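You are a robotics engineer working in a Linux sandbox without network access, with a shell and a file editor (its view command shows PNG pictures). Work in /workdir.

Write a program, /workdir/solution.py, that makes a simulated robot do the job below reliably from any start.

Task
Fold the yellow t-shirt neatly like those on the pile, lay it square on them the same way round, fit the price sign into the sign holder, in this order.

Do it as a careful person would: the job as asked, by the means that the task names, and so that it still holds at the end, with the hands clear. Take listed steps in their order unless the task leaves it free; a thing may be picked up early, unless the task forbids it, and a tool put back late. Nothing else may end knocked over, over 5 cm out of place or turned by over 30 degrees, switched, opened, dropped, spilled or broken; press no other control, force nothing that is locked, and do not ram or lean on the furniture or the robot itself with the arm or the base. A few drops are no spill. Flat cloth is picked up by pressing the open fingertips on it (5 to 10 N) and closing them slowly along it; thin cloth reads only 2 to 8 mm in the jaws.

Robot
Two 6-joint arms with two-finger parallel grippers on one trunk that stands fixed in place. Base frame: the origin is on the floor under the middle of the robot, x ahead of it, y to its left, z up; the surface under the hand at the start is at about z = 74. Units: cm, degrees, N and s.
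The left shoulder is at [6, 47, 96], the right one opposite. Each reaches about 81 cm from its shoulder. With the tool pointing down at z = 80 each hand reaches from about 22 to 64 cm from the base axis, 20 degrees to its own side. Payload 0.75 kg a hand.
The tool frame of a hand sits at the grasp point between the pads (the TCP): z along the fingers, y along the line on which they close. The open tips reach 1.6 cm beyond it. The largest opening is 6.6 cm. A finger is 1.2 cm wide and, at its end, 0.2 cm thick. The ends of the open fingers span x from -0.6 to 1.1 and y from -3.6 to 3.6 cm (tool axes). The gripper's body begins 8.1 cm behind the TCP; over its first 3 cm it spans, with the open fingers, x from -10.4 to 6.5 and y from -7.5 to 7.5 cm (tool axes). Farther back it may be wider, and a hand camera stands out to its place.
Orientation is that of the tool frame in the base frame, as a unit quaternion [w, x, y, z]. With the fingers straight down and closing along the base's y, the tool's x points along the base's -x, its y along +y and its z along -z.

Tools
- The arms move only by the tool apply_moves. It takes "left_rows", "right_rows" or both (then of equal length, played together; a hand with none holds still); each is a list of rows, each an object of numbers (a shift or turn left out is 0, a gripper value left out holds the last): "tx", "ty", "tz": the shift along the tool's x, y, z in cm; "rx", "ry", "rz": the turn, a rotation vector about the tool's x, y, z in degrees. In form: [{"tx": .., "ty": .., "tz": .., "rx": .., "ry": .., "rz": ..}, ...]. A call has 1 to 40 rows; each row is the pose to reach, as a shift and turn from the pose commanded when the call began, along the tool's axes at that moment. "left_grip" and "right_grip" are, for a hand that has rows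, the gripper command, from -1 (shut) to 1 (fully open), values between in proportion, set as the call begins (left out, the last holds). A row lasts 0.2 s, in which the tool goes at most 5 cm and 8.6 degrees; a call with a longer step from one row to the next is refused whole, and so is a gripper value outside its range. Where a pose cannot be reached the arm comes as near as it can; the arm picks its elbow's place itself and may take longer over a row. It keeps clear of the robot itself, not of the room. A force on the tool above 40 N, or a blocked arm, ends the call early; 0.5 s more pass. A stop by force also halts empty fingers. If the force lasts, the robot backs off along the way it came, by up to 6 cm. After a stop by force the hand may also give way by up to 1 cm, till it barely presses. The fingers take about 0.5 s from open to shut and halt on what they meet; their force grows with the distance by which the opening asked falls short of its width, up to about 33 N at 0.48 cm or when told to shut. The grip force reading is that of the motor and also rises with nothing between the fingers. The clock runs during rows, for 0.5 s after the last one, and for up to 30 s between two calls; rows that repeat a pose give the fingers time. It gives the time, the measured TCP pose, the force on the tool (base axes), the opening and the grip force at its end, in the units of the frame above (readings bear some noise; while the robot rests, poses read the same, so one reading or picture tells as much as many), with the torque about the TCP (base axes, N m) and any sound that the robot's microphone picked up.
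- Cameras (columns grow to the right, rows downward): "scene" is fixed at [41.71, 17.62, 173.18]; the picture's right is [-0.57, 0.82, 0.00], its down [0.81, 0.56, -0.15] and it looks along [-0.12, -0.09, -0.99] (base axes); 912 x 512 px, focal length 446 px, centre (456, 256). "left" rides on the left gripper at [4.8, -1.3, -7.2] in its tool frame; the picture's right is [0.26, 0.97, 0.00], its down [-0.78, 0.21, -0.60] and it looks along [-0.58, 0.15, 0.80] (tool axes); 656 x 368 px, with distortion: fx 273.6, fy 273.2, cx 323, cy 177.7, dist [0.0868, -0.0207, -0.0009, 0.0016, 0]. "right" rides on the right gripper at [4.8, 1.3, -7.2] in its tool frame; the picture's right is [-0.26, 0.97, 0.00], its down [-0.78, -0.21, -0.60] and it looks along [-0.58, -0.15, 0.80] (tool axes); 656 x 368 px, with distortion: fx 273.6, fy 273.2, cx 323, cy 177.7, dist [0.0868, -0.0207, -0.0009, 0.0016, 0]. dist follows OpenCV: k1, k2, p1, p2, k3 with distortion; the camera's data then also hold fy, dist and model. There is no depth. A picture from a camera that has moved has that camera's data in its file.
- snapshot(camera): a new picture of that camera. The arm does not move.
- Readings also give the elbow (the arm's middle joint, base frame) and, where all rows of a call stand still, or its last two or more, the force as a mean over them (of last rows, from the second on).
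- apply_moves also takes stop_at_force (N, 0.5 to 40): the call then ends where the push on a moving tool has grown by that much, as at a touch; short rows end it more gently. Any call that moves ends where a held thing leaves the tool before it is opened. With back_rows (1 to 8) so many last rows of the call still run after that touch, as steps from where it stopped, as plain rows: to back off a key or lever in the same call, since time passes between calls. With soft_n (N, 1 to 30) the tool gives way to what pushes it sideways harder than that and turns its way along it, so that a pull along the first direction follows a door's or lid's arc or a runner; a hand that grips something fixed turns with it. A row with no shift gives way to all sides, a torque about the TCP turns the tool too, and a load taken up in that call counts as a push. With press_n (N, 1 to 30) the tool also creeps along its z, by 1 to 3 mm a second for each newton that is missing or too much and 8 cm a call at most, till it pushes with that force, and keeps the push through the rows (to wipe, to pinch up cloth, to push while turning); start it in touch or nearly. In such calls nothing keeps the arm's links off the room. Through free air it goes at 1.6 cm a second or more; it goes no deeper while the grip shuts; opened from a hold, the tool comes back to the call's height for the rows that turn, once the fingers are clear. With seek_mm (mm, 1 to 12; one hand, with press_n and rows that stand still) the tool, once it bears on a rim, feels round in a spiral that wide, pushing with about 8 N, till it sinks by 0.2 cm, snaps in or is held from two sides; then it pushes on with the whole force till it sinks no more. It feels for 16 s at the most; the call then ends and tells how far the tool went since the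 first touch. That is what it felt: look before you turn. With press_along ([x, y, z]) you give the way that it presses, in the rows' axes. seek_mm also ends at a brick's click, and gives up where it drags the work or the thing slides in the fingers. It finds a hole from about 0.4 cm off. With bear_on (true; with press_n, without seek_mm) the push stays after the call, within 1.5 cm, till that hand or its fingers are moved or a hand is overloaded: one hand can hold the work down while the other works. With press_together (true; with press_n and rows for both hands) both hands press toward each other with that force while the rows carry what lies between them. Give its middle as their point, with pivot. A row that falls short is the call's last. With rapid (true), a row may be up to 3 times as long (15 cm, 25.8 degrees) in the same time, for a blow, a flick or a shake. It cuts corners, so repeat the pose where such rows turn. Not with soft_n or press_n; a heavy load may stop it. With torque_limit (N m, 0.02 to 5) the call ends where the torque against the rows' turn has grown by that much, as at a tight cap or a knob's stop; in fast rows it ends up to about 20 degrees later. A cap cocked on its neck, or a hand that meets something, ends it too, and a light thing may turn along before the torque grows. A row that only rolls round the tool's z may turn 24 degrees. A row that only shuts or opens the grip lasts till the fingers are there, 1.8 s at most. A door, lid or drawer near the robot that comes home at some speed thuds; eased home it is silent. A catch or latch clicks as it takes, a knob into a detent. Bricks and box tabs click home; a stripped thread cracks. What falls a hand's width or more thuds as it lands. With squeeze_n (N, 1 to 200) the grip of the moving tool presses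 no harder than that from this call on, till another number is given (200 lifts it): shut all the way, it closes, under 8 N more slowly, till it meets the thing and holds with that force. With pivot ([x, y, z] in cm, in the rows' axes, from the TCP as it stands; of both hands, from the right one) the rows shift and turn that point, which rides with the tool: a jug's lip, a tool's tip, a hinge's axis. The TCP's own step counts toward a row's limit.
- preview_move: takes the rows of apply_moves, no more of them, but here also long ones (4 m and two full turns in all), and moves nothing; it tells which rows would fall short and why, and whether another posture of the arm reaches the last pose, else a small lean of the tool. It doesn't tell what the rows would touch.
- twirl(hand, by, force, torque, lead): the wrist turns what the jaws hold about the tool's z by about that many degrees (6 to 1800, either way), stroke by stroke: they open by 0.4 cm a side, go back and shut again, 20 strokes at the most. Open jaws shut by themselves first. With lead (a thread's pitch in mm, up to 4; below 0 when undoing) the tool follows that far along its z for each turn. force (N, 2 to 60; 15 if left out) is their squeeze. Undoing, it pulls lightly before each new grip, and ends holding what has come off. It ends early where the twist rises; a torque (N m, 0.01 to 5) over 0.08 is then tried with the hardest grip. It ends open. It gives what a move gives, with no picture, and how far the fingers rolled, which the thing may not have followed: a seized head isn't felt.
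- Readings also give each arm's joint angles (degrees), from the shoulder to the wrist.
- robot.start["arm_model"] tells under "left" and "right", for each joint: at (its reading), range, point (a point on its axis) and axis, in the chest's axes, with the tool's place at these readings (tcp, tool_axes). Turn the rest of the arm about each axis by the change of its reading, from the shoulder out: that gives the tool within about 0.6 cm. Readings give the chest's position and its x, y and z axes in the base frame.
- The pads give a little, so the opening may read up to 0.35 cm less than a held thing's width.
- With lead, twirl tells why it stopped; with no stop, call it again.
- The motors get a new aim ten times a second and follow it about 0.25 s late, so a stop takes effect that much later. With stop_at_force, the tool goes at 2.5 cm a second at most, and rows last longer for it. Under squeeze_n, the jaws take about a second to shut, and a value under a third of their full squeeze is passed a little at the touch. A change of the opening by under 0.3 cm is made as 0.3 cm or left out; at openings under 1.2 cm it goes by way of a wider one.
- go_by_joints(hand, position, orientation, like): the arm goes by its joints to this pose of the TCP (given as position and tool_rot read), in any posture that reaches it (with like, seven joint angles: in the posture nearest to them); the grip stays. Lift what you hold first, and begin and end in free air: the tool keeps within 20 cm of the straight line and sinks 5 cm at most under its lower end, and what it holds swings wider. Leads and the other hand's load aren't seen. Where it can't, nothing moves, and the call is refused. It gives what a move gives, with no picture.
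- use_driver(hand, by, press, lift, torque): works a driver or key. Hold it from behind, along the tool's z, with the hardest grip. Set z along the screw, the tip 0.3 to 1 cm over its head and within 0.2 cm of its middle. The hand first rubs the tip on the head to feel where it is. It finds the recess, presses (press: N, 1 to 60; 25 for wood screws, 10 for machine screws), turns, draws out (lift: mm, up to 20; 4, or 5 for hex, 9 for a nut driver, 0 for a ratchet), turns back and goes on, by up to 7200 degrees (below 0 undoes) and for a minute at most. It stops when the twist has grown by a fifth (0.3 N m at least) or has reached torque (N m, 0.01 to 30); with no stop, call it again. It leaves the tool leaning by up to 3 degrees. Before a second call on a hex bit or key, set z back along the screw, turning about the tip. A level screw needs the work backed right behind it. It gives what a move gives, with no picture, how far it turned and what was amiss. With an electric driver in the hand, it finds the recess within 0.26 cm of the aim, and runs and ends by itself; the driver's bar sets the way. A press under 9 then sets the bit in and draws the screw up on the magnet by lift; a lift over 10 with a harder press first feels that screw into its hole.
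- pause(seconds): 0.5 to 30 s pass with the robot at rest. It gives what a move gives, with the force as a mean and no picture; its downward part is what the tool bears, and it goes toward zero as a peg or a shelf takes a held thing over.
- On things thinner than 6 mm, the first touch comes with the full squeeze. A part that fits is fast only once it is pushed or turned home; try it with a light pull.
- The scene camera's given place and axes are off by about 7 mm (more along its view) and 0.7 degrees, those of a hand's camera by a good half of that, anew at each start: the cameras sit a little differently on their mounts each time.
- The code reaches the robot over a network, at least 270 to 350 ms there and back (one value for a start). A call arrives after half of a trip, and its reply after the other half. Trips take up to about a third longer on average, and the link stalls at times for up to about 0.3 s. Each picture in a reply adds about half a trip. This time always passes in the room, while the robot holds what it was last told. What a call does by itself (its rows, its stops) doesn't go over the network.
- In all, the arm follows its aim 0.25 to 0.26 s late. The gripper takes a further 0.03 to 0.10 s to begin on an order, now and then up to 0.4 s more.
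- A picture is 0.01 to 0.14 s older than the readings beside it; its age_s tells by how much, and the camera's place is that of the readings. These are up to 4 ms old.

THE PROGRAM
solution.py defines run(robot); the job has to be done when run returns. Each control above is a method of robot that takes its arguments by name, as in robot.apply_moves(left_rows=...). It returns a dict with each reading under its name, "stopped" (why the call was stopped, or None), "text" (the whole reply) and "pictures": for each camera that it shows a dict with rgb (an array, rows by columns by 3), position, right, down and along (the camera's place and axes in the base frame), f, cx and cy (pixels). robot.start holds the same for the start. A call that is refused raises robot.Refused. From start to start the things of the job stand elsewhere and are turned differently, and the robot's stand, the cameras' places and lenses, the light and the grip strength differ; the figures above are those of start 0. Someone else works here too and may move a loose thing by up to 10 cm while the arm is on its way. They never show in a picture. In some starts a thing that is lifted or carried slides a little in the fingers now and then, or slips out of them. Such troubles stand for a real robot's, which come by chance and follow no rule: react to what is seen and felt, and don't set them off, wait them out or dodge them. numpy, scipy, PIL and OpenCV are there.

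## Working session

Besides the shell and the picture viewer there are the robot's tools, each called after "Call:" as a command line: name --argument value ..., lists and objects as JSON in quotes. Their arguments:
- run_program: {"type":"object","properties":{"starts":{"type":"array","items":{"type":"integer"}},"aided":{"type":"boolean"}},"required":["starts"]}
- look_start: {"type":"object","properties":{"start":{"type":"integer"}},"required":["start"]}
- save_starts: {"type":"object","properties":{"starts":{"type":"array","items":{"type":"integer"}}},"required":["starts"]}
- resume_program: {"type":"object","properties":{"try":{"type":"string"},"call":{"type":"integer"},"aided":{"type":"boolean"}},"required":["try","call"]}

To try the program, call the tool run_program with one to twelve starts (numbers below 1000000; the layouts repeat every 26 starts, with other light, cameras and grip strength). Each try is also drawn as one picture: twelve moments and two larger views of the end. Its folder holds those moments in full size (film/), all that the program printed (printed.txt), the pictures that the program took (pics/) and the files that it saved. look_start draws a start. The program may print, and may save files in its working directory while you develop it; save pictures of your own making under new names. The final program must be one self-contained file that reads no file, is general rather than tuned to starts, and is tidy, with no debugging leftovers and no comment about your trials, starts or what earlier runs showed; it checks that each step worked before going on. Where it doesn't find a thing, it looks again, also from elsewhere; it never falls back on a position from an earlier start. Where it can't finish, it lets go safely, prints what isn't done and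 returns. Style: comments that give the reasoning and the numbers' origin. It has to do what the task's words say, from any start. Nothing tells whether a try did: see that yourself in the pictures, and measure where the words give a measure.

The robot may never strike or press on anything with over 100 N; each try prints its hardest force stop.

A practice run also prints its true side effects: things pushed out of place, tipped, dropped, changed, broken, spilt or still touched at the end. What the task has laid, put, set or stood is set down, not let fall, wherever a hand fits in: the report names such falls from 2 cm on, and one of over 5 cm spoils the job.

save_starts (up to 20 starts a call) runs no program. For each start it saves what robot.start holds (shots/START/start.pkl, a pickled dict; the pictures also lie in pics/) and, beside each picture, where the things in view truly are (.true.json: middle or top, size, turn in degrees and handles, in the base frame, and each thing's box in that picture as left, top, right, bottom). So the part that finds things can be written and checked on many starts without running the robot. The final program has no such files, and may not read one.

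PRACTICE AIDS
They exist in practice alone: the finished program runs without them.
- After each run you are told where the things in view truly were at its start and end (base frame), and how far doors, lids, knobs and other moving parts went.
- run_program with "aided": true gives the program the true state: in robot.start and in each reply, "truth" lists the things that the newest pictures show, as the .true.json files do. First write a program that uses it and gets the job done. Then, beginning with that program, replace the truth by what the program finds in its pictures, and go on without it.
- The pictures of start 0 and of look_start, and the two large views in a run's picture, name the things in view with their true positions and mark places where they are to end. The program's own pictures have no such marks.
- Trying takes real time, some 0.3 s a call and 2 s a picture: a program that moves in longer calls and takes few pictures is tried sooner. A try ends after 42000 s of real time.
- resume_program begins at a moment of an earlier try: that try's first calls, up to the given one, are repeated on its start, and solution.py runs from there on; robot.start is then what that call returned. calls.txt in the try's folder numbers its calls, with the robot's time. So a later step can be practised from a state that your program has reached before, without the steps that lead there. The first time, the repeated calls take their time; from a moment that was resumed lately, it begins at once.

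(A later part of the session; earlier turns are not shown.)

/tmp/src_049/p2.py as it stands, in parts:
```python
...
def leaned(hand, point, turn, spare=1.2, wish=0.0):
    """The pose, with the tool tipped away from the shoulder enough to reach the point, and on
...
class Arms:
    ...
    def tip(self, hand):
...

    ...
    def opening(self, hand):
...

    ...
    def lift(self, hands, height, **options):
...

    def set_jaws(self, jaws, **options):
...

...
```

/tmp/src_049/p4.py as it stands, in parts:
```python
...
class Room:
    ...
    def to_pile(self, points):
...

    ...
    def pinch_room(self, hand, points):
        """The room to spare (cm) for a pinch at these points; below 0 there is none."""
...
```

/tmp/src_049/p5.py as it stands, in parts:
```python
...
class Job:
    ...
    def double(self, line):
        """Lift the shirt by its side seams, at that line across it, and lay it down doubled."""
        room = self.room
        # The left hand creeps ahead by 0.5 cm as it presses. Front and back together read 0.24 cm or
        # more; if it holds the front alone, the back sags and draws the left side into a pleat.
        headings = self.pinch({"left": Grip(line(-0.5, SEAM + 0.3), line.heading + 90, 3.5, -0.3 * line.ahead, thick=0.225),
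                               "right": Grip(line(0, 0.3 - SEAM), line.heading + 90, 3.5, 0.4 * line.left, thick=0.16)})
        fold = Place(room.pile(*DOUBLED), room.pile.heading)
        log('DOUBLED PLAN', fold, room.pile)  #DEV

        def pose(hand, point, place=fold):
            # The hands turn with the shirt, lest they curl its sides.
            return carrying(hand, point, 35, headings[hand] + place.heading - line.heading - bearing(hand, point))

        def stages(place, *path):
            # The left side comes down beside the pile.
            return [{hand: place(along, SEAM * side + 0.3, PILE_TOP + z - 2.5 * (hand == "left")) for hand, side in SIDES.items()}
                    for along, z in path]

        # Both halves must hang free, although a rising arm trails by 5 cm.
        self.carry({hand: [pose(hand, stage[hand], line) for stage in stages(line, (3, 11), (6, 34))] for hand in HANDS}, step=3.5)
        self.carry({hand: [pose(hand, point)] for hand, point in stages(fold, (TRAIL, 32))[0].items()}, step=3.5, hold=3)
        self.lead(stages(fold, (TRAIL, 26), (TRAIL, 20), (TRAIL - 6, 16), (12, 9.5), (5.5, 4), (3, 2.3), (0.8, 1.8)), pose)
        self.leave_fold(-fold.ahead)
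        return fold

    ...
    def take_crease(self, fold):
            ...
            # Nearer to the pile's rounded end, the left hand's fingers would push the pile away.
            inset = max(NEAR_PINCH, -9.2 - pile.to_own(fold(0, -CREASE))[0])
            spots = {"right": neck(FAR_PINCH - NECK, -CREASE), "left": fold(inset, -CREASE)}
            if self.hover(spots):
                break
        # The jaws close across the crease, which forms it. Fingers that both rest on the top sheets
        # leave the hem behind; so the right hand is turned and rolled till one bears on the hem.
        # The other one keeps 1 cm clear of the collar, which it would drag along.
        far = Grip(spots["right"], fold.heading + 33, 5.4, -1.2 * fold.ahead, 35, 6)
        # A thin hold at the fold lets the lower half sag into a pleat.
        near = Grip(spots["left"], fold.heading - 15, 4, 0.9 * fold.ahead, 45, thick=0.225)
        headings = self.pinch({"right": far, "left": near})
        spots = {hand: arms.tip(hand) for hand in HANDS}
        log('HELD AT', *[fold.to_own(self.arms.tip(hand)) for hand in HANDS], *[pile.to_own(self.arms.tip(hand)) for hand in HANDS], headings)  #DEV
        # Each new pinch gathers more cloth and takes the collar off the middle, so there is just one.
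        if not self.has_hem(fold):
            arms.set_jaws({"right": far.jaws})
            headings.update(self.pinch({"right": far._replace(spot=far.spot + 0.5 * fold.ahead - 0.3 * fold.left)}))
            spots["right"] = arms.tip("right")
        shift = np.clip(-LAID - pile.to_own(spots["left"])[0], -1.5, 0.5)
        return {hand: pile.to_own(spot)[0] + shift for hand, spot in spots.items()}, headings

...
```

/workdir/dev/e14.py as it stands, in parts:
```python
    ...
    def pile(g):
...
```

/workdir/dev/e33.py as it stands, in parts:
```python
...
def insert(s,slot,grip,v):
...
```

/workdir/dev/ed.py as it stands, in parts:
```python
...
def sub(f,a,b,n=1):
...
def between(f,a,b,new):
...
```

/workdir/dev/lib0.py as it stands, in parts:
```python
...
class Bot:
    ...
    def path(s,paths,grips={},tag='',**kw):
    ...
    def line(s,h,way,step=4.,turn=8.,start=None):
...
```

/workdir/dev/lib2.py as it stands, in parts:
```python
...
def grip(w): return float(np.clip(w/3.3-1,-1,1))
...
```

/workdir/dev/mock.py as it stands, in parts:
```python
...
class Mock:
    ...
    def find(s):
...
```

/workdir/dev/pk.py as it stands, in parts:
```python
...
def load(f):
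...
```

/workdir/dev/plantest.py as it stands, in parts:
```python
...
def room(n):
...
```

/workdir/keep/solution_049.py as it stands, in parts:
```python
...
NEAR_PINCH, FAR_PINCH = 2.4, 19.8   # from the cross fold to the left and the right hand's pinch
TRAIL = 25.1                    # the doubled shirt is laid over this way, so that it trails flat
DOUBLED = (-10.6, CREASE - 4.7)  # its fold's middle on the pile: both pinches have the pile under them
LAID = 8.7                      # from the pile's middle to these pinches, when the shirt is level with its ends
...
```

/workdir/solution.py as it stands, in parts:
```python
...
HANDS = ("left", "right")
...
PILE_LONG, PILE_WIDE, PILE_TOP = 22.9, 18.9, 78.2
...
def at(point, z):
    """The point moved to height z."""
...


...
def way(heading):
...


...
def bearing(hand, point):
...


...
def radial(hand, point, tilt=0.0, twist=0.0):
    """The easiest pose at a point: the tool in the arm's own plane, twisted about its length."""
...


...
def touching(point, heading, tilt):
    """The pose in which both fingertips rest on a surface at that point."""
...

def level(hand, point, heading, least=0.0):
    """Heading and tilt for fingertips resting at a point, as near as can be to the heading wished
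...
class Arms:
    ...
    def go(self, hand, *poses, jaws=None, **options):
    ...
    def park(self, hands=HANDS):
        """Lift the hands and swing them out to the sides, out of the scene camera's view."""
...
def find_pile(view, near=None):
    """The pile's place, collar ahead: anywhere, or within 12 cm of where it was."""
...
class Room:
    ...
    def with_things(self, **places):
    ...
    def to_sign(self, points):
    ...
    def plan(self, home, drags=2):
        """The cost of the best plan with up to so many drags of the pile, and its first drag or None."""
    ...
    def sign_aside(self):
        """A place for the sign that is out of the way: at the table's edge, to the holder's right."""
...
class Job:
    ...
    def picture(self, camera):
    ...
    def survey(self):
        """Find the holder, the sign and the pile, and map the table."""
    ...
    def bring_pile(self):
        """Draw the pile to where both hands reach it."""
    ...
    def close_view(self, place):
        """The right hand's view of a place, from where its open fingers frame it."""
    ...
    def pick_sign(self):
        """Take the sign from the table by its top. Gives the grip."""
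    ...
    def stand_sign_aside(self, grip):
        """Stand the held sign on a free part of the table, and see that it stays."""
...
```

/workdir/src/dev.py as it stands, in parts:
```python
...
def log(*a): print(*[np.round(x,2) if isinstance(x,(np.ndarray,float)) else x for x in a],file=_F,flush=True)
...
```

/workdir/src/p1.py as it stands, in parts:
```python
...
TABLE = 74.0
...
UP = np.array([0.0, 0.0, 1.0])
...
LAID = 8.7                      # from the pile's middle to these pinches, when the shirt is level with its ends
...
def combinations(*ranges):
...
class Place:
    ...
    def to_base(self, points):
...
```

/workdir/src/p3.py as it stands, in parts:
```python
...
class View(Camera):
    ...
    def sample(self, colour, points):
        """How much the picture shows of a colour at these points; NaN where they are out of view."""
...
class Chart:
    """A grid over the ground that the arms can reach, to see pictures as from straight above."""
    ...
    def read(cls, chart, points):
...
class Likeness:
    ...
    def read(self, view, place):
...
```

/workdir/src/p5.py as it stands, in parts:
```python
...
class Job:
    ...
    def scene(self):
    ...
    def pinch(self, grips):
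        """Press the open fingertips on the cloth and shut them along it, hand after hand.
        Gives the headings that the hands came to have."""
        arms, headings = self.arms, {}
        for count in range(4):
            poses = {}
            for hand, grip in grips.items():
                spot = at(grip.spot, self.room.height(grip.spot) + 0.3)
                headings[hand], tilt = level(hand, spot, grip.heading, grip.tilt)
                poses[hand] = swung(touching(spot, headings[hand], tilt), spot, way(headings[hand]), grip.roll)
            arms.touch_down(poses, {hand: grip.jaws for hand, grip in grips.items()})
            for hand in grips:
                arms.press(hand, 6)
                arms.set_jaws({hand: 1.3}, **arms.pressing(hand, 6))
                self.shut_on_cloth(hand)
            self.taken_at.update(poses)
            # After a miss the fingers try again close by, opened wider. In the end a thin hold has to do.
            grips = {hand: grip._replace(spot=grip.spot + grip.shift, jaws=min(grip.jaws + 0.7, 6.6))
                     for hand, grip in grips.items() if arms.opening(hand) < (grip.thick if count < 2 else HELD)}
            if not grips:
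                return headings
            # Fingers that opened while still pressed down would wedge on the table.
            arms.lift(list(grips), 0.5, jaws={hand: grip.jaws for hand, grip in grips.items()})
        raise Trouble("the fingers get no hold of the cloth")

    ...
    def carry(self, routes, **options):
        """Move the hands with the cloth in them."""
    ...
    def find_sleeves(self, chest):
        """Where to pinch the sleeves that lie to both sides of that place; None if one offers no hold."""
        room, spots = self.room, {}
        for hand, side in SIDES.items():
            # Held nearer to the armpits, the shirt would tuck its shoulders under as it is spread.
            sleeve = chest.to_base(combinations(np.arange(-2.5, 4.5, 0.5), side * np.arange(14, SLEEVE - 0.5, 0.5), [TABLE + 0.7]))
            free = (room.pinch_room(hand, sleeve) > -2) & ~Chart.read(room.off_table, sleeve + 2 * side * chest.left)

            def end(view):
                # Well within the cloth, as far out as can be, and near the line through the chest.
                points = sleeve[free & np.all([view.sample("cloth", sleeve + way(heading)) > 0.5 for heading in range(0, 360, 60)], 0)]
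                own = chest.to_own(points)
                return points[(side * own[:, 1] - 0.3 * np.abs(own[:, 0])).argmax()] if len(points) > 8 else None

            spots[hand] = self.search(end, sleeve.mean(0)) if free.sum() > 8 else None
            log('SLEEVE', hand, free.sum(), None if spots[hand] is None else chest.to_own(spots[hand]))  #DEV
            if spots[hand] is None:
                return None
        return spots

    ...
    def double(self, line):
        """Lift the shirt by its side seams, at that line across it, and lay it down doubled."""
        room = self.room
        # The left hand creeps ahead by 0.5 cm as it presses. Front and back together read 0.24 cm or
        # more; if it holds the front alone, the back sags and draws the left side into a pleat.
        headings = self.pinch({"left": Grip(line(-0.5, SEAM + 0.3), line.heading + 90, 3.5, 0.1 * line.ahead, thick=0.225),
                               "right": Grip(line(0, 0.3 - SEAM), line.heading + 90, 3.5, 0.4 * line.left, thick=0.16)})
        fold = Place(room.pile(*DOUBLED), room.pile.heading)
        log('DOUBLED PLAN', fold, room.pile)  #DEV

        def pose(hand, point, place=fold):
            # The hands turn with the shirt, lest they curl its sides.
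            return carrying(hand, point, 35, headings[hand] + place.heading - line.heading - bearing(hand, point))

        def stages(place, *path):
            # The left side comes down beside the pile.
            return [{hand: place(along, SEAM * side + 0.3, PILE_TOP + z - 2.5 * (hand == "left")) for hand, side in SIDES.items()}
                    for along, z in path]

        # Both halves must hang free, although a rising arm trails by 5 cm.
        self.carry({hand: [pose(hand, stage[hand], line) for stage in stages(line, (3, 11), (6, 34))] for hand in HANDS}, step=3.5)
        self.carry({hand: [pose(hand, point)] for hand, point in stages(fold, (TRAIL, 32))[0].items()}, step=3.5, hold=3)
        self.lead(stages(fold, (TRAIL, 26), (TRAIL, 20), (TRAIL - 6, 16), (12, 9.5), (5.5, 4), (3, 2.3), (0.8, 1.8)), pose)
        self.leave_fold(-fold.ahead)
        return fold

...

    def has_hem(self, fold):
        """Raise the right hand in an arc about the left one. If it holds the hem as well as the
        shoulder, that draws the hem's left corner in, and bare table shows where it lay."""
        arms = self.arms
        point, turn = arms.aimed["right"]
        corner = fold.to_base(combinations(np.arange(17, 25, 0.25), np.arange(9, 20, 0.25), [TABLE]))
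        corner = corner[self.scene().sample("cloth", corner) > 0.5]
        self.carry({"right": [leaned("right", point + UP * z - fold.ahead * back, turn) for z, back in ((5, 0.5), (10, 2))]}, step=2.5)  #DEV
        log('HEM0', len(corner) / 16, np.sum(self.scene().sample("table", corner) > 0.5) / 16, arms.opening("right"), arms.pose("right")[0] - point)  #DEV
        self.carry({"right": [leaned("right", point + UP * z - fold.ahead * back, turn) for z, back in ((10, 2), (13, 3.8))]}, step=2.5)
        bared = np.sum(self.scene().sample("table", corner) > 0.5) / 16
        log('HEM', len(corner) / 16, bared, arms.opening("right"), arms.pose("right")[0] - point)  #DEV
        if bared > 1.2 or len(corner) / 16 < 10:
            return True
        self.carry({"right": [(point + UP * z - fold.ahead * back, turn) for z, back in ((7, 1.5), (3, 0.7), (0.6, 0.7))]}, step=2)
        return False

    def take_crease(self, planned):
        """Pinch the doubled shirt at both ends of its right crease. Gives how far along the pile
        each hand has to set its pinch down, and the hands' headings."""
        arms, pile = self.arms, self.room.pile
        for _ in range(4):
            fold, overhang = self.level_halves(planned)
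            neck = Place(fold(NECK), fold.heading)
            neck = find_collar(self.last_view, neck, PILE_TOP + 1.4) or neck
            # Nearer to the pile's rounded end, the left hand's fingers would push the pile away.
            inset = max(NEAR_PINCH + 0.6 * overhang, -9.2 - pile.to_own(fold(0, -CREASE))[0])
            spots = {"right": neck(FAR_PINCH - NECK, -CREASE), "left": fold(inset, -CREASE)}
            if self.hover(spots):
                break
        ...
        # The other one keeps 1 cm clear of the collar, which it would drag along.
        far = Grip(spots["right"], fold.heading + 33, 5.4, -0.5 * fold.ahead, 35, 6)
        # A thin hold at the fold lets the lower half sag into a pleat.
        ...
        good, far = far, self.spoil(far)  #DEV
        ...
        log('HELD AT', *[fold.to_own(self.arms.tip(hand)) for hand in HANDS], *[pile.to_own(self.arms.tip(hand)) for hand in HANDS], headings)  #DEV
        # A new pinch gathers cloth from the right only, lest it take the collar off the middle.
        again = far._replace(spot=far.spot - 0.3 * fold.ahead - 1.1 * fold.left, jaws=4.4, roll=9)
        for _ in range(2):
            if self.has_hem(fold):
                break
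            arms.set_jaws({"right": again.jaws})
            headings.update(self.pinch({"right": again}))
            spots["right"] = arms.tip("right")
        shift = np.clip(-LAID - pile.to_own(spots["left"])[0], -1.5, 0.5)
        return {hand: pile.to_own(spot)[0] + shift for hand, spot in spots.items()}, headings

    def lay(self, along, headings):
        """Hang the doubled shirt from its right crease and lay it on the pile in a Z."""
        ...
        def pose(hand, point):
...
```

```bash
cd /workdir && cat src/p4.py | sed -n 1,243p; cat dev/ed.py; cat mk.sh final.sh
```

```text
# ---------------------------------------------------------------- planning

RUN_UP = 2.8                    # a push starts this far from the pile, clear of the shirt's edge


def offsets(heading, aheads, lefts):
    """Offsets in a thing's frame as an array that can be added to many origins at once."""
    points = [way(heading) * ahead + way(heading + 90) * left for ahead in aheads for left in lefts]
    return np.reshape(points, (len(points), -1, 3))


def rotated(points, headings):
    return way(headings) * points[..., :1] + way(headings + 90) * points[..., 1:2]


def follow(pile, contacts, shifts, inertia):
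    """The pile's origins and headings at five stages, as a point of it is moved by each shift.

    Moved off its middle it swings round; inertia (cm2) tells how little, as measured.
    """
    headings, stages = np.full(len(shifts), pile.heading), []
    for share in np.linspace(0.2, 1, 5):
        levers = rotated(contacts, headings)
        headings = headings + np.degrees(np.cross(levers, shifts / 5)[:, 2] / (inertia + np.sum(levers ** 2, 1)))
        stages.append((pile.to_base(contacts) + shifts * share - rotated(contacts, headings), headings))
    return stages


class Stroke(NamedTuple):
    """A straight move of one hand that takes the pile along, to that place."""
    hand: str
    start: np.ndarray
    shift: np.ndarray
    heading: float
    pile: Place


class Room:
    """The table and what stands on it: tells where the shirt can be laid and pinched."""
    GRID = np.stack(np.meshgrid(np.arange(20.0, 72), np.arange(-25.0, 52), 0.0, indexing="ij"), -1).reshape(-1, 3)

    def __init__(self, view, holder, sign, pile):
        self.holder, self.sign, self.pile = holder, sign, pile
        table = table_top(view)
        self.edge = Chart.POINTS[table][:, 0].min()
        self.unseen = ~view.sees(Chart.POINTS + UP * TABLE)
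        self.off_table = ~table & ~self.unseen
        cloth = ndimage.binary_dilation(ndimage.binary_fill_holes(Chart.of(view, "cloth", TABLE) > 0.5), iterations=8)
        clutter = table & ~cloth & (Chart.of(view, "table", TABLE) < 0.3) & (self.to_pile(Chart.POINTS) > 2)
        clutter &= (self.to_holder(Chart.POINTS) > 3) & (self.to_sign(Chart.POINTS) > 4)
        clutter = ndimage.binary_opening(clutter, iterations=5)
        self.gaps = ndimage.distance_transform_edt(~clutter) * Chart.STEP if clutter.any() else np.full(table.shape, 99.0)

    def with_things(self, **places):
        room = copy.copy(self)
        vars(room).update(places)
        return room

    def to_pile(self, points):
        return self.pile.outside(points, PILE_LONG, PILE_WIDE)

    def to_holder(self, points):
        return self.holder.outside(points, HOLDER_LONG, HOLDER_WIDE)

    def to_sign(self, points):
        return np.linalg.norm((points - self.sign.origin)[..., :2], axis=-1) - SIGN_WIDE / 2

    def to_clutter(self, points):
        return Chart.read(self.gaps, points)

    def height(self, points, margin=0.0):
        """The top of whatever is at these points, or within the margin of them."""
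        return np.select([self.to_clutter(points) <= margin, self.to_sign(points) < margin,
                          self.to_pile(points) < margin, self.to_holder(points) < margin],
                         [TABLE + 10, TABLE + SIGN_HIGH, PILE_TOP, HOLDER_TOP], TABLE)

    def pinch_room(self, hand, points):
        """The room to spare (cm) for a pinch at these points; below 0 there is none."""
        surface = np.where(self.to_pile(points) < 0, PILE_TOP, TABLE)
        out = distance(hand, points)
        back = (SHOULDER[hand] - points) * vec(1, 1, 0) / out[..., None]
        best = -9.0
        for tilt in (0, 20, 30, 40, 47):
            sin, cos = np.sin(np.radians(tilt)), np.cos(np.radians(tilt))
            z = surface + TIP * cos + 0.5 * sin
            spare = reach(z, tilt) + TIP * sin - out - 1.3
            for behind in (8.1, 11.1):            # the gripper's body, 6.5 cm deep, must clear things
                under = points + back * ((behind + TIP) * sin + 6.5 * cos)
                spare = np.where(z + behind * cos - 6.5 * sin < self.height(under, 2.5) + 1, -9, spare)
            best = np.maximum(best, spare)
        return np.minimum.reduce([best, np.abs(self.to_pile(points)) - 3.5, self.to_holder(points) - 4.5,
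                                  self.to_sign(points) - 8, self.to_clutter(points) - 6,
                                  points[..., 0] - self.edge - 3, out - 24])

    def heap_place(self):
        """Where the heap's right sleeve should be pinched, with the heap to the left of it."""
        body = self.GRID + offsets(0, (-7, 7), (7, 14, 21))
        spare = np.minimum.reduce([self.pinch_room("right", self.GRID), self.pinch_room("left", self.GRID + way(80) * 21),
                                   self.to_pile(self.GRID) - 3.5, self.to_pile(body).min(0),
                                   self.to_holder(body).min(0), body[..., 0].min(0) - self.edge])
        cost = np.linalg.norm(self.GRID - vec(self.edge + 12, 14, 0), axis=1) - 5 * np.minimum(spare, 3)
        return self.GRID[(cost + 30 * Chart.read(self.unseen, body).mean(0)).argmin()]

    def flat_place(self):
        """The cost of the best place for the spread shirt, and that place: the middle of its hem."""
        right_room = np.minimum(self.pinch_room("right", self.GRID), self.to_pile(self.GRID) - 3.5)
        seams, right_room, options = self.GRID[right_room > -2], right_room[right_room > -2], []
        for heading in range(-75, 21, 5):
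            u, v = way(heading), way(heading + 90)
            hem = seams + v * SEAM - u * HALF
            hands = hem + u * SPREAD_FROM[0] + v * SPREAD_FROM[1]
            body = hem + offsets(heading, (0, 7, 14, 22), (-16, -8, 0, 8, 16))
            overhang = self.edge - body[..., 0].min(0)
            spare = np.minimum.reduce([
                right_room, self.pinch_room("left", seams + 2 * SEAM * v), self.to_pile(body).min(0) - 1,
                self.to_holder(body).min(0) - 1, 8 - overhang, hem[:, 0] - self.edge - 3, body[..., 0].min(0) - 22,
                self.to_clutter(hem + offsets(heading, (0, 16, 32), (-20, 0, 20))).min(0) - 2,
                self.to_sign(hands + offsets(heading, (22, 31), (-SLEEVE, -10, 0))).min(0) - 7,
                reach(108) - 1 - distance("right", hands - 3 * u - SLEEVE * v),
                reach(82) - distance("left", hands + 30 * u + SLEEVE * v)])
            cost = (-3 * np.minimum(spare, 2.5) - 10 * np.minimum(spare, 0) + 0.5 * np.maximum(overhang, 0) + 3 * np.maximum(overhang - 3, 0)
                    + 6 * Chart.read(self.unseen, body).mean(0) + abs(heading) / 30)
            options.append((cost.min(), heading, Place(hem[cost.argmin()], heading)))
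        return min(options)[::2]

    def doubled_cost(self):
        """How near the doubled shirt comes to other things as it is laid on the pile."""
        swept = Place(self.pile(*DOUBLED), self.pile.heading).to_base(combinations((-2, 8, 16, 24), range(-24, 25, 4), [0]))
        return 3 * max(3 - self.to_sign(swept).min(), 0) + max(1 - self.to_clutter(swept).min(), 0)

    @staticmethod
    def lay_cost(origins, headings):
        """How ill the hands would reach a pile at these places, to lay the shirt on it."""
        def spare(hand, ahead, left, longest):
            return longest - distance(hand, origins + rotated(vec(ahead, left), headings))

        spares = [spare("left", DOUBLED[0] + TRAIL, DOUBLED[1] + SEAM, reach(101)),
                  spare("right", DOUBLED[0] + TRAIL, DOUBLED[1] - SEAM, reach(104))]
        for hand, along in (("right", LAID), ("left", -LAID)):
            spares += [spare(hand, along, -6.5, reach(83, 55)), spare(hand, along, 9.6, reach(94)), spare(hand, along, -6, reach(115))]
        # An arm that comes along the crease is in the other hand's way.
        crossing = bearing("right", origins + rotated(vec(6, -CREASE), headings)) - headings
        least = np.minimum.reduce(spares)
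        short = np.maximum(-least, 0)
        return np.maximum(1.5 - least, 0) + 4 * short + 2 * short ** 2 + np.maximum(22 - crossing, 0) ** 2 / 20

    def keeps_clear(self, stages):
        """Whether the pile passes these stages without meeting anything or leaving the table."""
        def gaps(origins, headings):
            rim = origins + np.vstack([offsets(headings, np.linspace(-11.4, 11.4, 9), (-9.4, 9.4)),
                                       offsets(headings, (-11.4, 11.4), np.linspace(-7, 7, 7))])
            return np.minimum.reduce([self.to_holder(rim), self.to_sign(rim) - 2, self.to_clutter(rim) - 1]).min(0)

        least = min(0.6, gaps(self.pile.origin, self.pile.heading)[0])
        origins, headings = stages[-1]
        on_table = ~Chart.read(self.off_table, origins + offsets(headings, (-8, 8), (-6, 6))).any(0)
        return on_table & np.all([gaps(*stage) >= least for stage in stages], 0)

    def push_home(self, home):
        """The push on a side of the pile that brings it nearest to its home, or None.

        The fingers slide along a side with little friction, so pushes are square to it and short.
        """
        normals, asides, lengths = combinations((0, -90, 90), np.arange(-7, 7.1, 1), range(2, 8)).T
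        inward, levers = self.pile.heading + normals, way(normals + 90) * asides[:, None]
        starts = self.pile.to_base(levers - way(normals) * vec(PILE_LONG, PILE_WIDE, 0) / 2)
        shifts = way(inward) * lengths[:, None]
        stages = follow(self.pile, levers, shifts, 75)
        origins, headings = stages[-1]
        misses = np.hypot(np.linalg.norm(origins - home.origin, axis=1), wrap(headings - home.heading) / 6)
        free, options = self.keeps_clear(stages), []
        for hand in HANDS:
            # The gripper's body clears the packet if it points at the side to within 35 degrees.
            tool = inward + np.clip(wrap(bearing(hand, starts) - inward), -35, 35)
            behind = starts - RUN_UP * way(inward) - way(tool) * vec(0, 2, 5, 9)[:, None, None]
            good = free & (distance(hand, starts + shifts - 15 * way(tool)) < 57.5) & (np.abs(wrap(tool - bearing(hand, starts))) < 45)
            good &= (self.to_holder(behind[:2]).min(0) > 1.8) & (self.to_sign(behind).min(0) > 5) & (self.to_clutter(behind).min(0) > 6)
            cost = np.where(good, misses + np.abs(asides) / 10, np.inf)
            k = cost.argmin()
            options.append((cost[k], Stroke(hand, starts[k], shifts[k], tool[k], Place(origins[k], headings[k]))))
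        cost, stroke = min(options, key=lambda option: option[0])
        return stroke if cost < np.hypot(*home.gap(self.pile) / vec(1, 6)) - 0.3 else None

    def return_cost(self, home):
        """Grows with the number of pushes that take the pile home from here."""
        room = self
        for count in range(5):
            if home.near(room.pile, *MAY_STAY):
                return 1.2 * count
            stroke = room.push_home(home)
            if stroke is None:
                break
            room = room.with_things(pile=stroke.pile)
        return 8 if home.near(room.pile, 4.2, 25) else 30

    def cost(self, home):
        """How hard the job is with the pile where it stands."""
        return self.lay_cost(self.pile.origin, self.pile.heading) + self.flat_place()[0] + self.doubled_cost() + self.return_cost(home)

    def plan(self, home, drags=2):
        """The cost of the best plan with up to so many drags of the pile, and its first drag or None."""
        table = combinations(range(-6, 7, 3), (-5, -2.5, 0, 2.5, 5), [0], np.arange(-18, 5, 1.5), np.arange(-21, 19, 1.5), [0])
        contacts, shifts = table[:, :3], table[:, 3:]
        stages, starts = follow(self.pile, contacts, shifts, 144), self.pile.to_base(contacts)
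        origins, headings = stages[-1]
        outs = np.array([np.maximum(distance(hand, starts), distance(hand, starts + shifts)) for hand in HANDS])
        away = np.maximum(np.linalg.norm(origins - home.origin, axis=1) / MAY_STAY[0], np.abs(wrap(headings - home.heading)) / MAY_STAY[1])
        # Beyond 72 cm from the shoulder the fingertips slide over the pile without taking it along.
        effort = (2 + 0.2 * np.linalg.norm(shifts, axis=1) + 0.15 * np.linalg.norm(contacts, axis=1) + 1.5 * (away > 0.85)
                  + 8 * np.maximum(outs.min(0) - 71.3, 0) ** 2 + 99 * ~self.keeps_clear(stages))
        costs, strokes, plans = effort + self.lay_cost(origins, headings), [], [(self.cost(home), None)]
        # The full cost is slow to reckon. It is taken for six places well apart, and for more
        # between them only while there is no good plan.
        nearest = np.full(len(costs), np.inf)
        for apart in [3] * 6 + [1.2] * 24:
            k = np.where(nearest < apart, np.inf, costs).argmin()
            if apart < 3 and min(plan[0] for plan in plans) < max(12, costs[k] + 2):
                break
            hand = HANDS[outs[:, k].argmin()]
            stroke = Stroke(hand, starts[k], shifts[k], bearing(hand, starts[k]), Place(origins[k], headings[k]))
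            strokes.append((effort[k], stroke))
            plans.append((effort[k] + self.with_things(pile=stroke.pile).cost(home), stroke))
            nearest = np.minimum(nearest, np.linalg.norm(origins - origins[k], axis=1))
        if drags > 1 and min(plan[0] for plan in plans) > 12:
            plans += [(cost + self.with_things(pile=stroke.pile).plan(home, 1)[0], stroke) for cost, stroke in strokes[:6]]
        return min(plans, key=lambda plan: plan[0])

    def ease(self, pose):
        """The room to spare (cm; 10 degrees count as 1) for the right hand in a pose near the table."""
        point, turn = pose
        spare, bend = posture("right", point, turn)
        body = point + turn.apply(combinations((-10.4, -2, 6.5), (-7.5, 0, 7.5), [-8.1]))
        tops = np.where(self.to_pile(body) < 1, STACK_TOP, self.with_things(sign=self.pile).height(body, 1))
        twist = wrap(heading_of(turn.apply([0, 1, 0])) - 90 - bearing("right", point))
        wrist = point - HAND * turn.apply(UP)     # it has to keep clear of the shoulder and of the trunk
        return min(spare - 0.5, (bend - 20) / 10, (114 - bend) / 10, (160 - abs(twist)) / 10, (body[:, 2] - tops).min() - 0.5,
                   distance("right", wrist) - 22, np.hypot(wrist[0], wrist[1] / 1.5) - 22)

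    def sign_aside(self):
        """A place for the sign that is out of the way: at the table's edge, to the holder's right."""
        return Place(vec(self.edge + 4.5, self.holder.origin[1] - 12, 0), self.holder.heading)
def P(f): return f if '/' in f else f'/workdir/src/{f}.py'
def sub(f,a,b,n=1):
    f=P(f); s=open(f).read(); assert s.count(a)>=1,(f,a[:50]); open(f,'w').write(s.replace(a,b,n))
def between(f,a,b,new):
    f=P(f); s=open(f).read(); i=s.index(a); j=s.index(b,i) if b else len(s); open(f,'w').write(s[:i]+new+s[j:])
#!/bin/sh
cd /workdir; cat src/p1.py src/p2.py src/p3.py src/p4.py src/p5.py src/p6.py src/dev.py dev/$1.py > solution.py
#!/bin/sh
cd /workdir; cat src/p1.py src/p2.py src/p3.py src/p4.py src/p5.py src/p6.py | grep -v '#DEV' > ${1:-solution.py}
```

```bash
cd /workdir && cp -r src /tmp/src_050 && cp /tmp/src_049/p[1-6].py src/ && python3 - <<'E'
import sys; sys.path.insert(0,'dev')
from ed import *
sub('p1','TRAIL = 25.1 ','TRAIL = 25.3 '); sub('p1','DOUBLED = (-10.6,','DOUBLED = (-10.8,')
sub('p5','3.5, -0.3 * line.ahead, thick=0.225','3.5, 0.1 * line.ahead, thick=0.225')
between('p5','    def has_hem(self, fold):','    def take_crease(','''    def has_hem(self, fold):
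        """Raise the right hand in an arc about the left one. If it holds the hem as well as the
        shoulder, that draws the hem's left corner in, and bare table shows where it lay."""
        arms = self.arms
        point, turn = arms.aimed["right"]

        def swing(*path):
            self.carry({"right": [leaned("right", point + UP * z - fold.ahead * back, turn) for z, back in path]}, step=2.5)

        corner = fold.to_base(combinations(np.arange(14, 25, 0.25), np.arange(9, 20, 0.25), [TABLE]))
        corner = corner[self.scene().sample("cloth", corner) > 0.5]
        swing((5, 0.5), (10, 2), (13, 3.8))
        bared = np.sum(self.scene().sample("table", corner) > 0.5) / 16
        log('HEM', len(corner) / 16, bared, arms.opening("right"), arms.pose("right")[0] - point)  #DEV
        swing((10, 2))
        # The corner may be out of view, but the thickness tells too: the shoulder alone reads 0.33 at most.
        if bared > 1.2 or arms.opening("right") > 0.36:
            return True
        self.carry({"right": [(point + UP * z - fold.ahead * back, turn) for z, back in ((7, 1.5), (3, 0.7), (0.6, 0.7))]}, step=2)
        return False

''')
sub('p5','5.4, -1.2 * fold.ahead, 35, 6)','5.4, -0.5 * fold.ahead, 35, 6)')
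between('p5','        # Each new pinch gathers more cloth','        shift = np.clip(-LAID','''        # A new pinch gathers cloth from the right only, lest it take the collar off the middle.
        again = far._replace(spot=far.spot - 0.3 * fold.ahead - 1.1 * fold.left, jaws=4.4, roll=9)
        for _ in range(2):
            if self.has_hem(fold):
                break
            arms.set_jaws({"right": again.jaws})
            headings.update(self.pinch({"right": again}))
            spots["right"] = arms.tip("right")
''')
sub('p5','''            arms.lift(list(grips), 0.5, jaws={hand: grip.jaws for hand, grip in grips.items()})
''','''            arms.lift(list(grips), 0.8)
            arms.set_jaws({hand: grip.jaws for hand, grip in grips.items()})
''')
sub('p5','''            free = (room.pinch_room(hand, sleeve) > -2) & ~Chart.read(room.off_table, sleeve + 2 * side * chest.left)
''','''            free = (room.pinch_room(hand, sleeve) > -2) & (room.to_pile(sleeve) > 0)
            free &= ~Chart.read(room.off_table, sleeve + 2 * side * chest.left)
''')
E
grep -n "spots\[\"right\"\] = arms.tip\|spots = {hand: arms.tip" -A3 src/p5.py; grep -h "^HEM " runs/050_start*/log.txt runs/048_start*/log.txt runs/046_start*/log.txt | awk '{print $2,$3,$4}' | tr '\n' ';'; ls dev; python3 -c "
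import pickle
S=pickle.load(open('runs/050_start302/snaps.pkl','rb'))
for s in S[:9]:
    print(s['n'],s['camera'],{k:v for k,v in s['truth'].items() if 'folded' in k or 'holder' in k})
" | cut -c1-900 | tail -3
```

```text
555:        spots = {hand: arms.tip(hand) for hand in HANDS}
556-        log('HELD AT', *[fold.to_own(self.arms.tip(hand)) for hand in HANDS], *[pile.to_own(self.arms.tip(hand)) for hand in HANDS], headings)  #DEV
557-        # A new pinch gathers cloth from the right only, lest it take the collar off the middle.
558-        again = far._replace(spot=far.spot - 0.3 * fold.ahead - 1.1 * fold.left, jaws=4.4, roll=9)
--
564:            spots["right"] = arms.tip("right")
565-        shift = np.clip(-LAID - pile.to_own(spots["left"])[0], -1.5, 0.5)
566-        return {hand: pile.to_own(spot)[0] + shift for hand, spot in spots.items()}, headings
567-
19.69 15.44 0.23;21.31 6.62 0.39;15.94 6.75 0.35;21.12 5.62 0.38;27.12 2.5 0.29;21.5 2.62 0.32;19.81 11.56 0.37;29.19 0.06 0.27;29.44 3.12 0.33;17.69 4.12 0.43;16.38 0.62 0.41;16.25 0.5 0.44;19.0 5.5 0.38;25.94 4.94 0.28;21.56 5.12 0.4;32.75 10.25 0.47;19.12 4.38 0.31;9.31 0.56 0.4;0.0 0.0 0.39;23.44 2.5 0.3;24.62 5.31 0.36;21.12 6.62 0.23;19.81 1.75 0.38;16.12 4.88 0.38;20.19 5.94 0.41;0.0 0.0 0.29;0.0 0.0 0.32;0.0 0.0 0.64;28.25 9.94 0.29;13.5 2.75 0.35;13.5 4.56 0.38;31.94 4.44 0.39;16.88 6.69 0.31;16.88 6.56 0.45;22.31 3.5 0.38;17.81 7.25 0.38;28.75 3.75 0.35;18.31 1.62 0.27;18.31 2.12 0.27;18.31 3.38 0.34;20.44 2.88 0.3;20.44 4.38 0.42;cal1.py
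cal2.py
cal3.py
cal4.py
ce.py
cf.py
chain.py
clr.py
clr2.py
clr3.py
clr4.py
clr5.py
clr6.py
colors.py
cover.py
cp.py
cv.py
cv2t.py
d129.py
dbl.py
de.py
dh.py
dq.py
dq2.py
dset.py
dv.py
e1.py
e10.py
e11.py
e12.py
e13.py
e14.py
e15.py
e16.py
e17.py
e18.py
e19.py
e2.py
e20.py
e21.py
e22.py
e23.py
e24.py
e25.py
e26.py
e27.py
e28.py
e29.py
e3.py
e30.py
e31.py
e32.py
e33.py
e34.py
e35.py
e4.py
e5.py
e6.py
e7.py
e8.py
e9.py
ed.py
ex.py
far.py
fc.py
fitclear.py
fl.py
fp.py
fq.py
fs.py
geo.py
gs.py
hang.py
heaps.py
hf.py
hh.py
hl.py
hl2.py
hm.py
hp.py
hs.py
hv.py
hv10.py
hv11.py
hv12.py
hv13.py
hv2.py
hv3.py
hv4.py
hv5.py
hv6.py
hv7.py
hv8.py
hv9.py
hvl.py
lay.py
lib0.py
lib1.py
lib2.py
lint.py
lk.py
mock.py
mont.py
neat.py
np.py
ov.py
pin.py
pk.py
plan.py
plantest.py
pm.py
pt2.py
pt3.py
pt4.py
pt5.py
pt6.py
pt7.py
pt8.py
reach.py
rl.py
rows.py
s44.py
s44b.py
s45.py
seq.py
shift.py
shift2.py
shift3.py
show.py
si.py
side.py
sk.py
sl.py
sp.py
sz.py
tag.py
tops.py
un.py
v1.py
v10.py
v11.py
v12.py
v13.py
v14.py
v15.py
v16.py
v17.py
v18.py
v19.py
v2.py
v20.py
v21.py
v3.py
v4.py
v5.py
v6.py
v7.py
v8.py
v9.py
wide.py
xf.py
xr.py
16 scene {'sign holder': [{'name': 'sign holder', 'top': [33.5, 1.0, 74.6], 'size': [5.3, 1.5], 'yaw': -90.0}]}
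17 scene {'sign holder': [{'name': 'sign holder', 'top': [33.5, 1.0, 74.6], 'size': [5.3, 1.5], 'yaw': -90.0}]}
19 right {'sign holder': [{'name': 'sign holder', 'top': [33.5, 1.0, 74.6], 'size': [5.3, 1.5], 'yaw': -90.0}], 'folded yellow t-shirt': [{'name': 'folded yellow t-shirt', 'centre': [56.0, -2.8, 77.1], 'size': [18.9, 22.9, 2.1], 'yaw': -91.0, 'tilt': 0, 'foot_top_z': [76.1, 78.2]}, {'name': 'folded yellow t-shirt', 'centre': [55.9, -2.7, 75.0], 'size': [18.9, 22.9, 2.1], 'yaw': -94.0, 'tilt': 0, 'foot_top_z': [73.8, 76.2]}]}
```

```bash
cd /workdir && python3 - <<'E'
import sys; sys.path.insert(0,'dev')
from ed import *
sub('p5','''        # The corner may be out of view, but the thickness tells too: the shoulder alone reads 0.33 at most.
        if bared > 1.2 or arms.opening("right") > 0.36:''','''        # The corner may be out of view, but the thickness tells too: the shoulder alone reads 0.2 to 0.33.
        if bared > 1.2 or arms.opening("right") > (0.36 if len(corner) / 16 > 10 else 0.3):''')
E
cat > dev/e36.py <<'E'

Job.inspect=lambda s:None
Job.peek=lambda s:None
def look_at(j,hand,spot,tag,least,high=2.5,twist=0):
    a=j.arms; p=spot+UP*high; pose=touching(p,*level(hand,p,bearing(hand,p)+twist,least))
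    a.go(hand,leaned(hand,pose[0]+UP*7,pose[1],0.6),jaws=6.6); a.go(hand,leaned(hand,*pose,0.6),step=2,hold=2)
    j.picture(hand); log('LOOK',tag,hand,_N[0],spot)
def main(robot):
    j=Job(robot); j.survey(); room=j.room; a=j.arms
    if room.to_sign(room.holder.origin)>5:
        j.close_view(room.holder); log('LOOK holder right',_N[0],room.holder.origin)
    a.park()
    cost,stroke=room.plan(j.home)
    if room.with_things(sign=room.sign_aside()).plan(j.home)[0] < cost - (4 if cost < 20 else 0.5):
        j.stand_sign_aside(j.pick_sign())
    try: j.bring_pile()
    except Trouble as e: log('TROUBLE',e)
    room.pile=j.find('pile',lambda v:find_pile(v,room.pile)); log('PILEAT',_N[0],room.pile.origin,room.pile.heading)
    sun=room.pile(-1,-2.35,PILE_TOP)
    for hand in HANDS:
        a.go(hand,radial(hand,at(sun-15*way(bearing(hand,sun)),93)),jaws=6.6,hold=2); j.picture(hand); log('MOUNTPIC',hand,_N[0])
        look_at(j,hand,sun,'sun',0); look_at(j,hand,sun,'sun',45)
        a.park()
    j.scene()
E
./mk.sh e36; python3 dev/lint.py solution.py; rm -f /tmp/mock/log.txt; python3 dev/mock.py 19; tail -5 /tmp/mock/log.txt | cut -c1-200
```

```text
unused top {'_run'} unused methods set()
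run unused set() undefined {'traceback'}
cheat unused {'cloth'} undefined set()
main unused {'stroke'} undefined set()
keep unused {'s'} undefined set()
longest 316 lines 2067
19 ok 54.6 []
  snap 43 right ([34.6, -15.6, 76.5], -66.0, 0) ([57.4, -16.0], 7.0) ([57.5, -15.3], 4.0)
LOOK sun right 43 [54.89 -8.99 78.2 ]
[44 park t=54.6 w=5] r [54.  -9.7 96. ] e[-0. -0.  0.] F[-1  0  0] o6.6 g0 q[68  0 98 60] 
[45 park t=54.6 w=5] r [ 32. -62. 110.] e[0. 0. 0.] F[-1  0  0] o6.6 g0 q[68  0 98 60] 
  snap 46 scene ('own', [[52.3, 16.2, 74.2], [59.3, 17.6, 74.2], [64.7, 6.5, 74.1], [55.3, 24.9, 74.1]], [68.1, 14.2, 74.5], 84.4) ([57.4, -16.0], 7.0) ([57.5, -15.3], 4.0)
```

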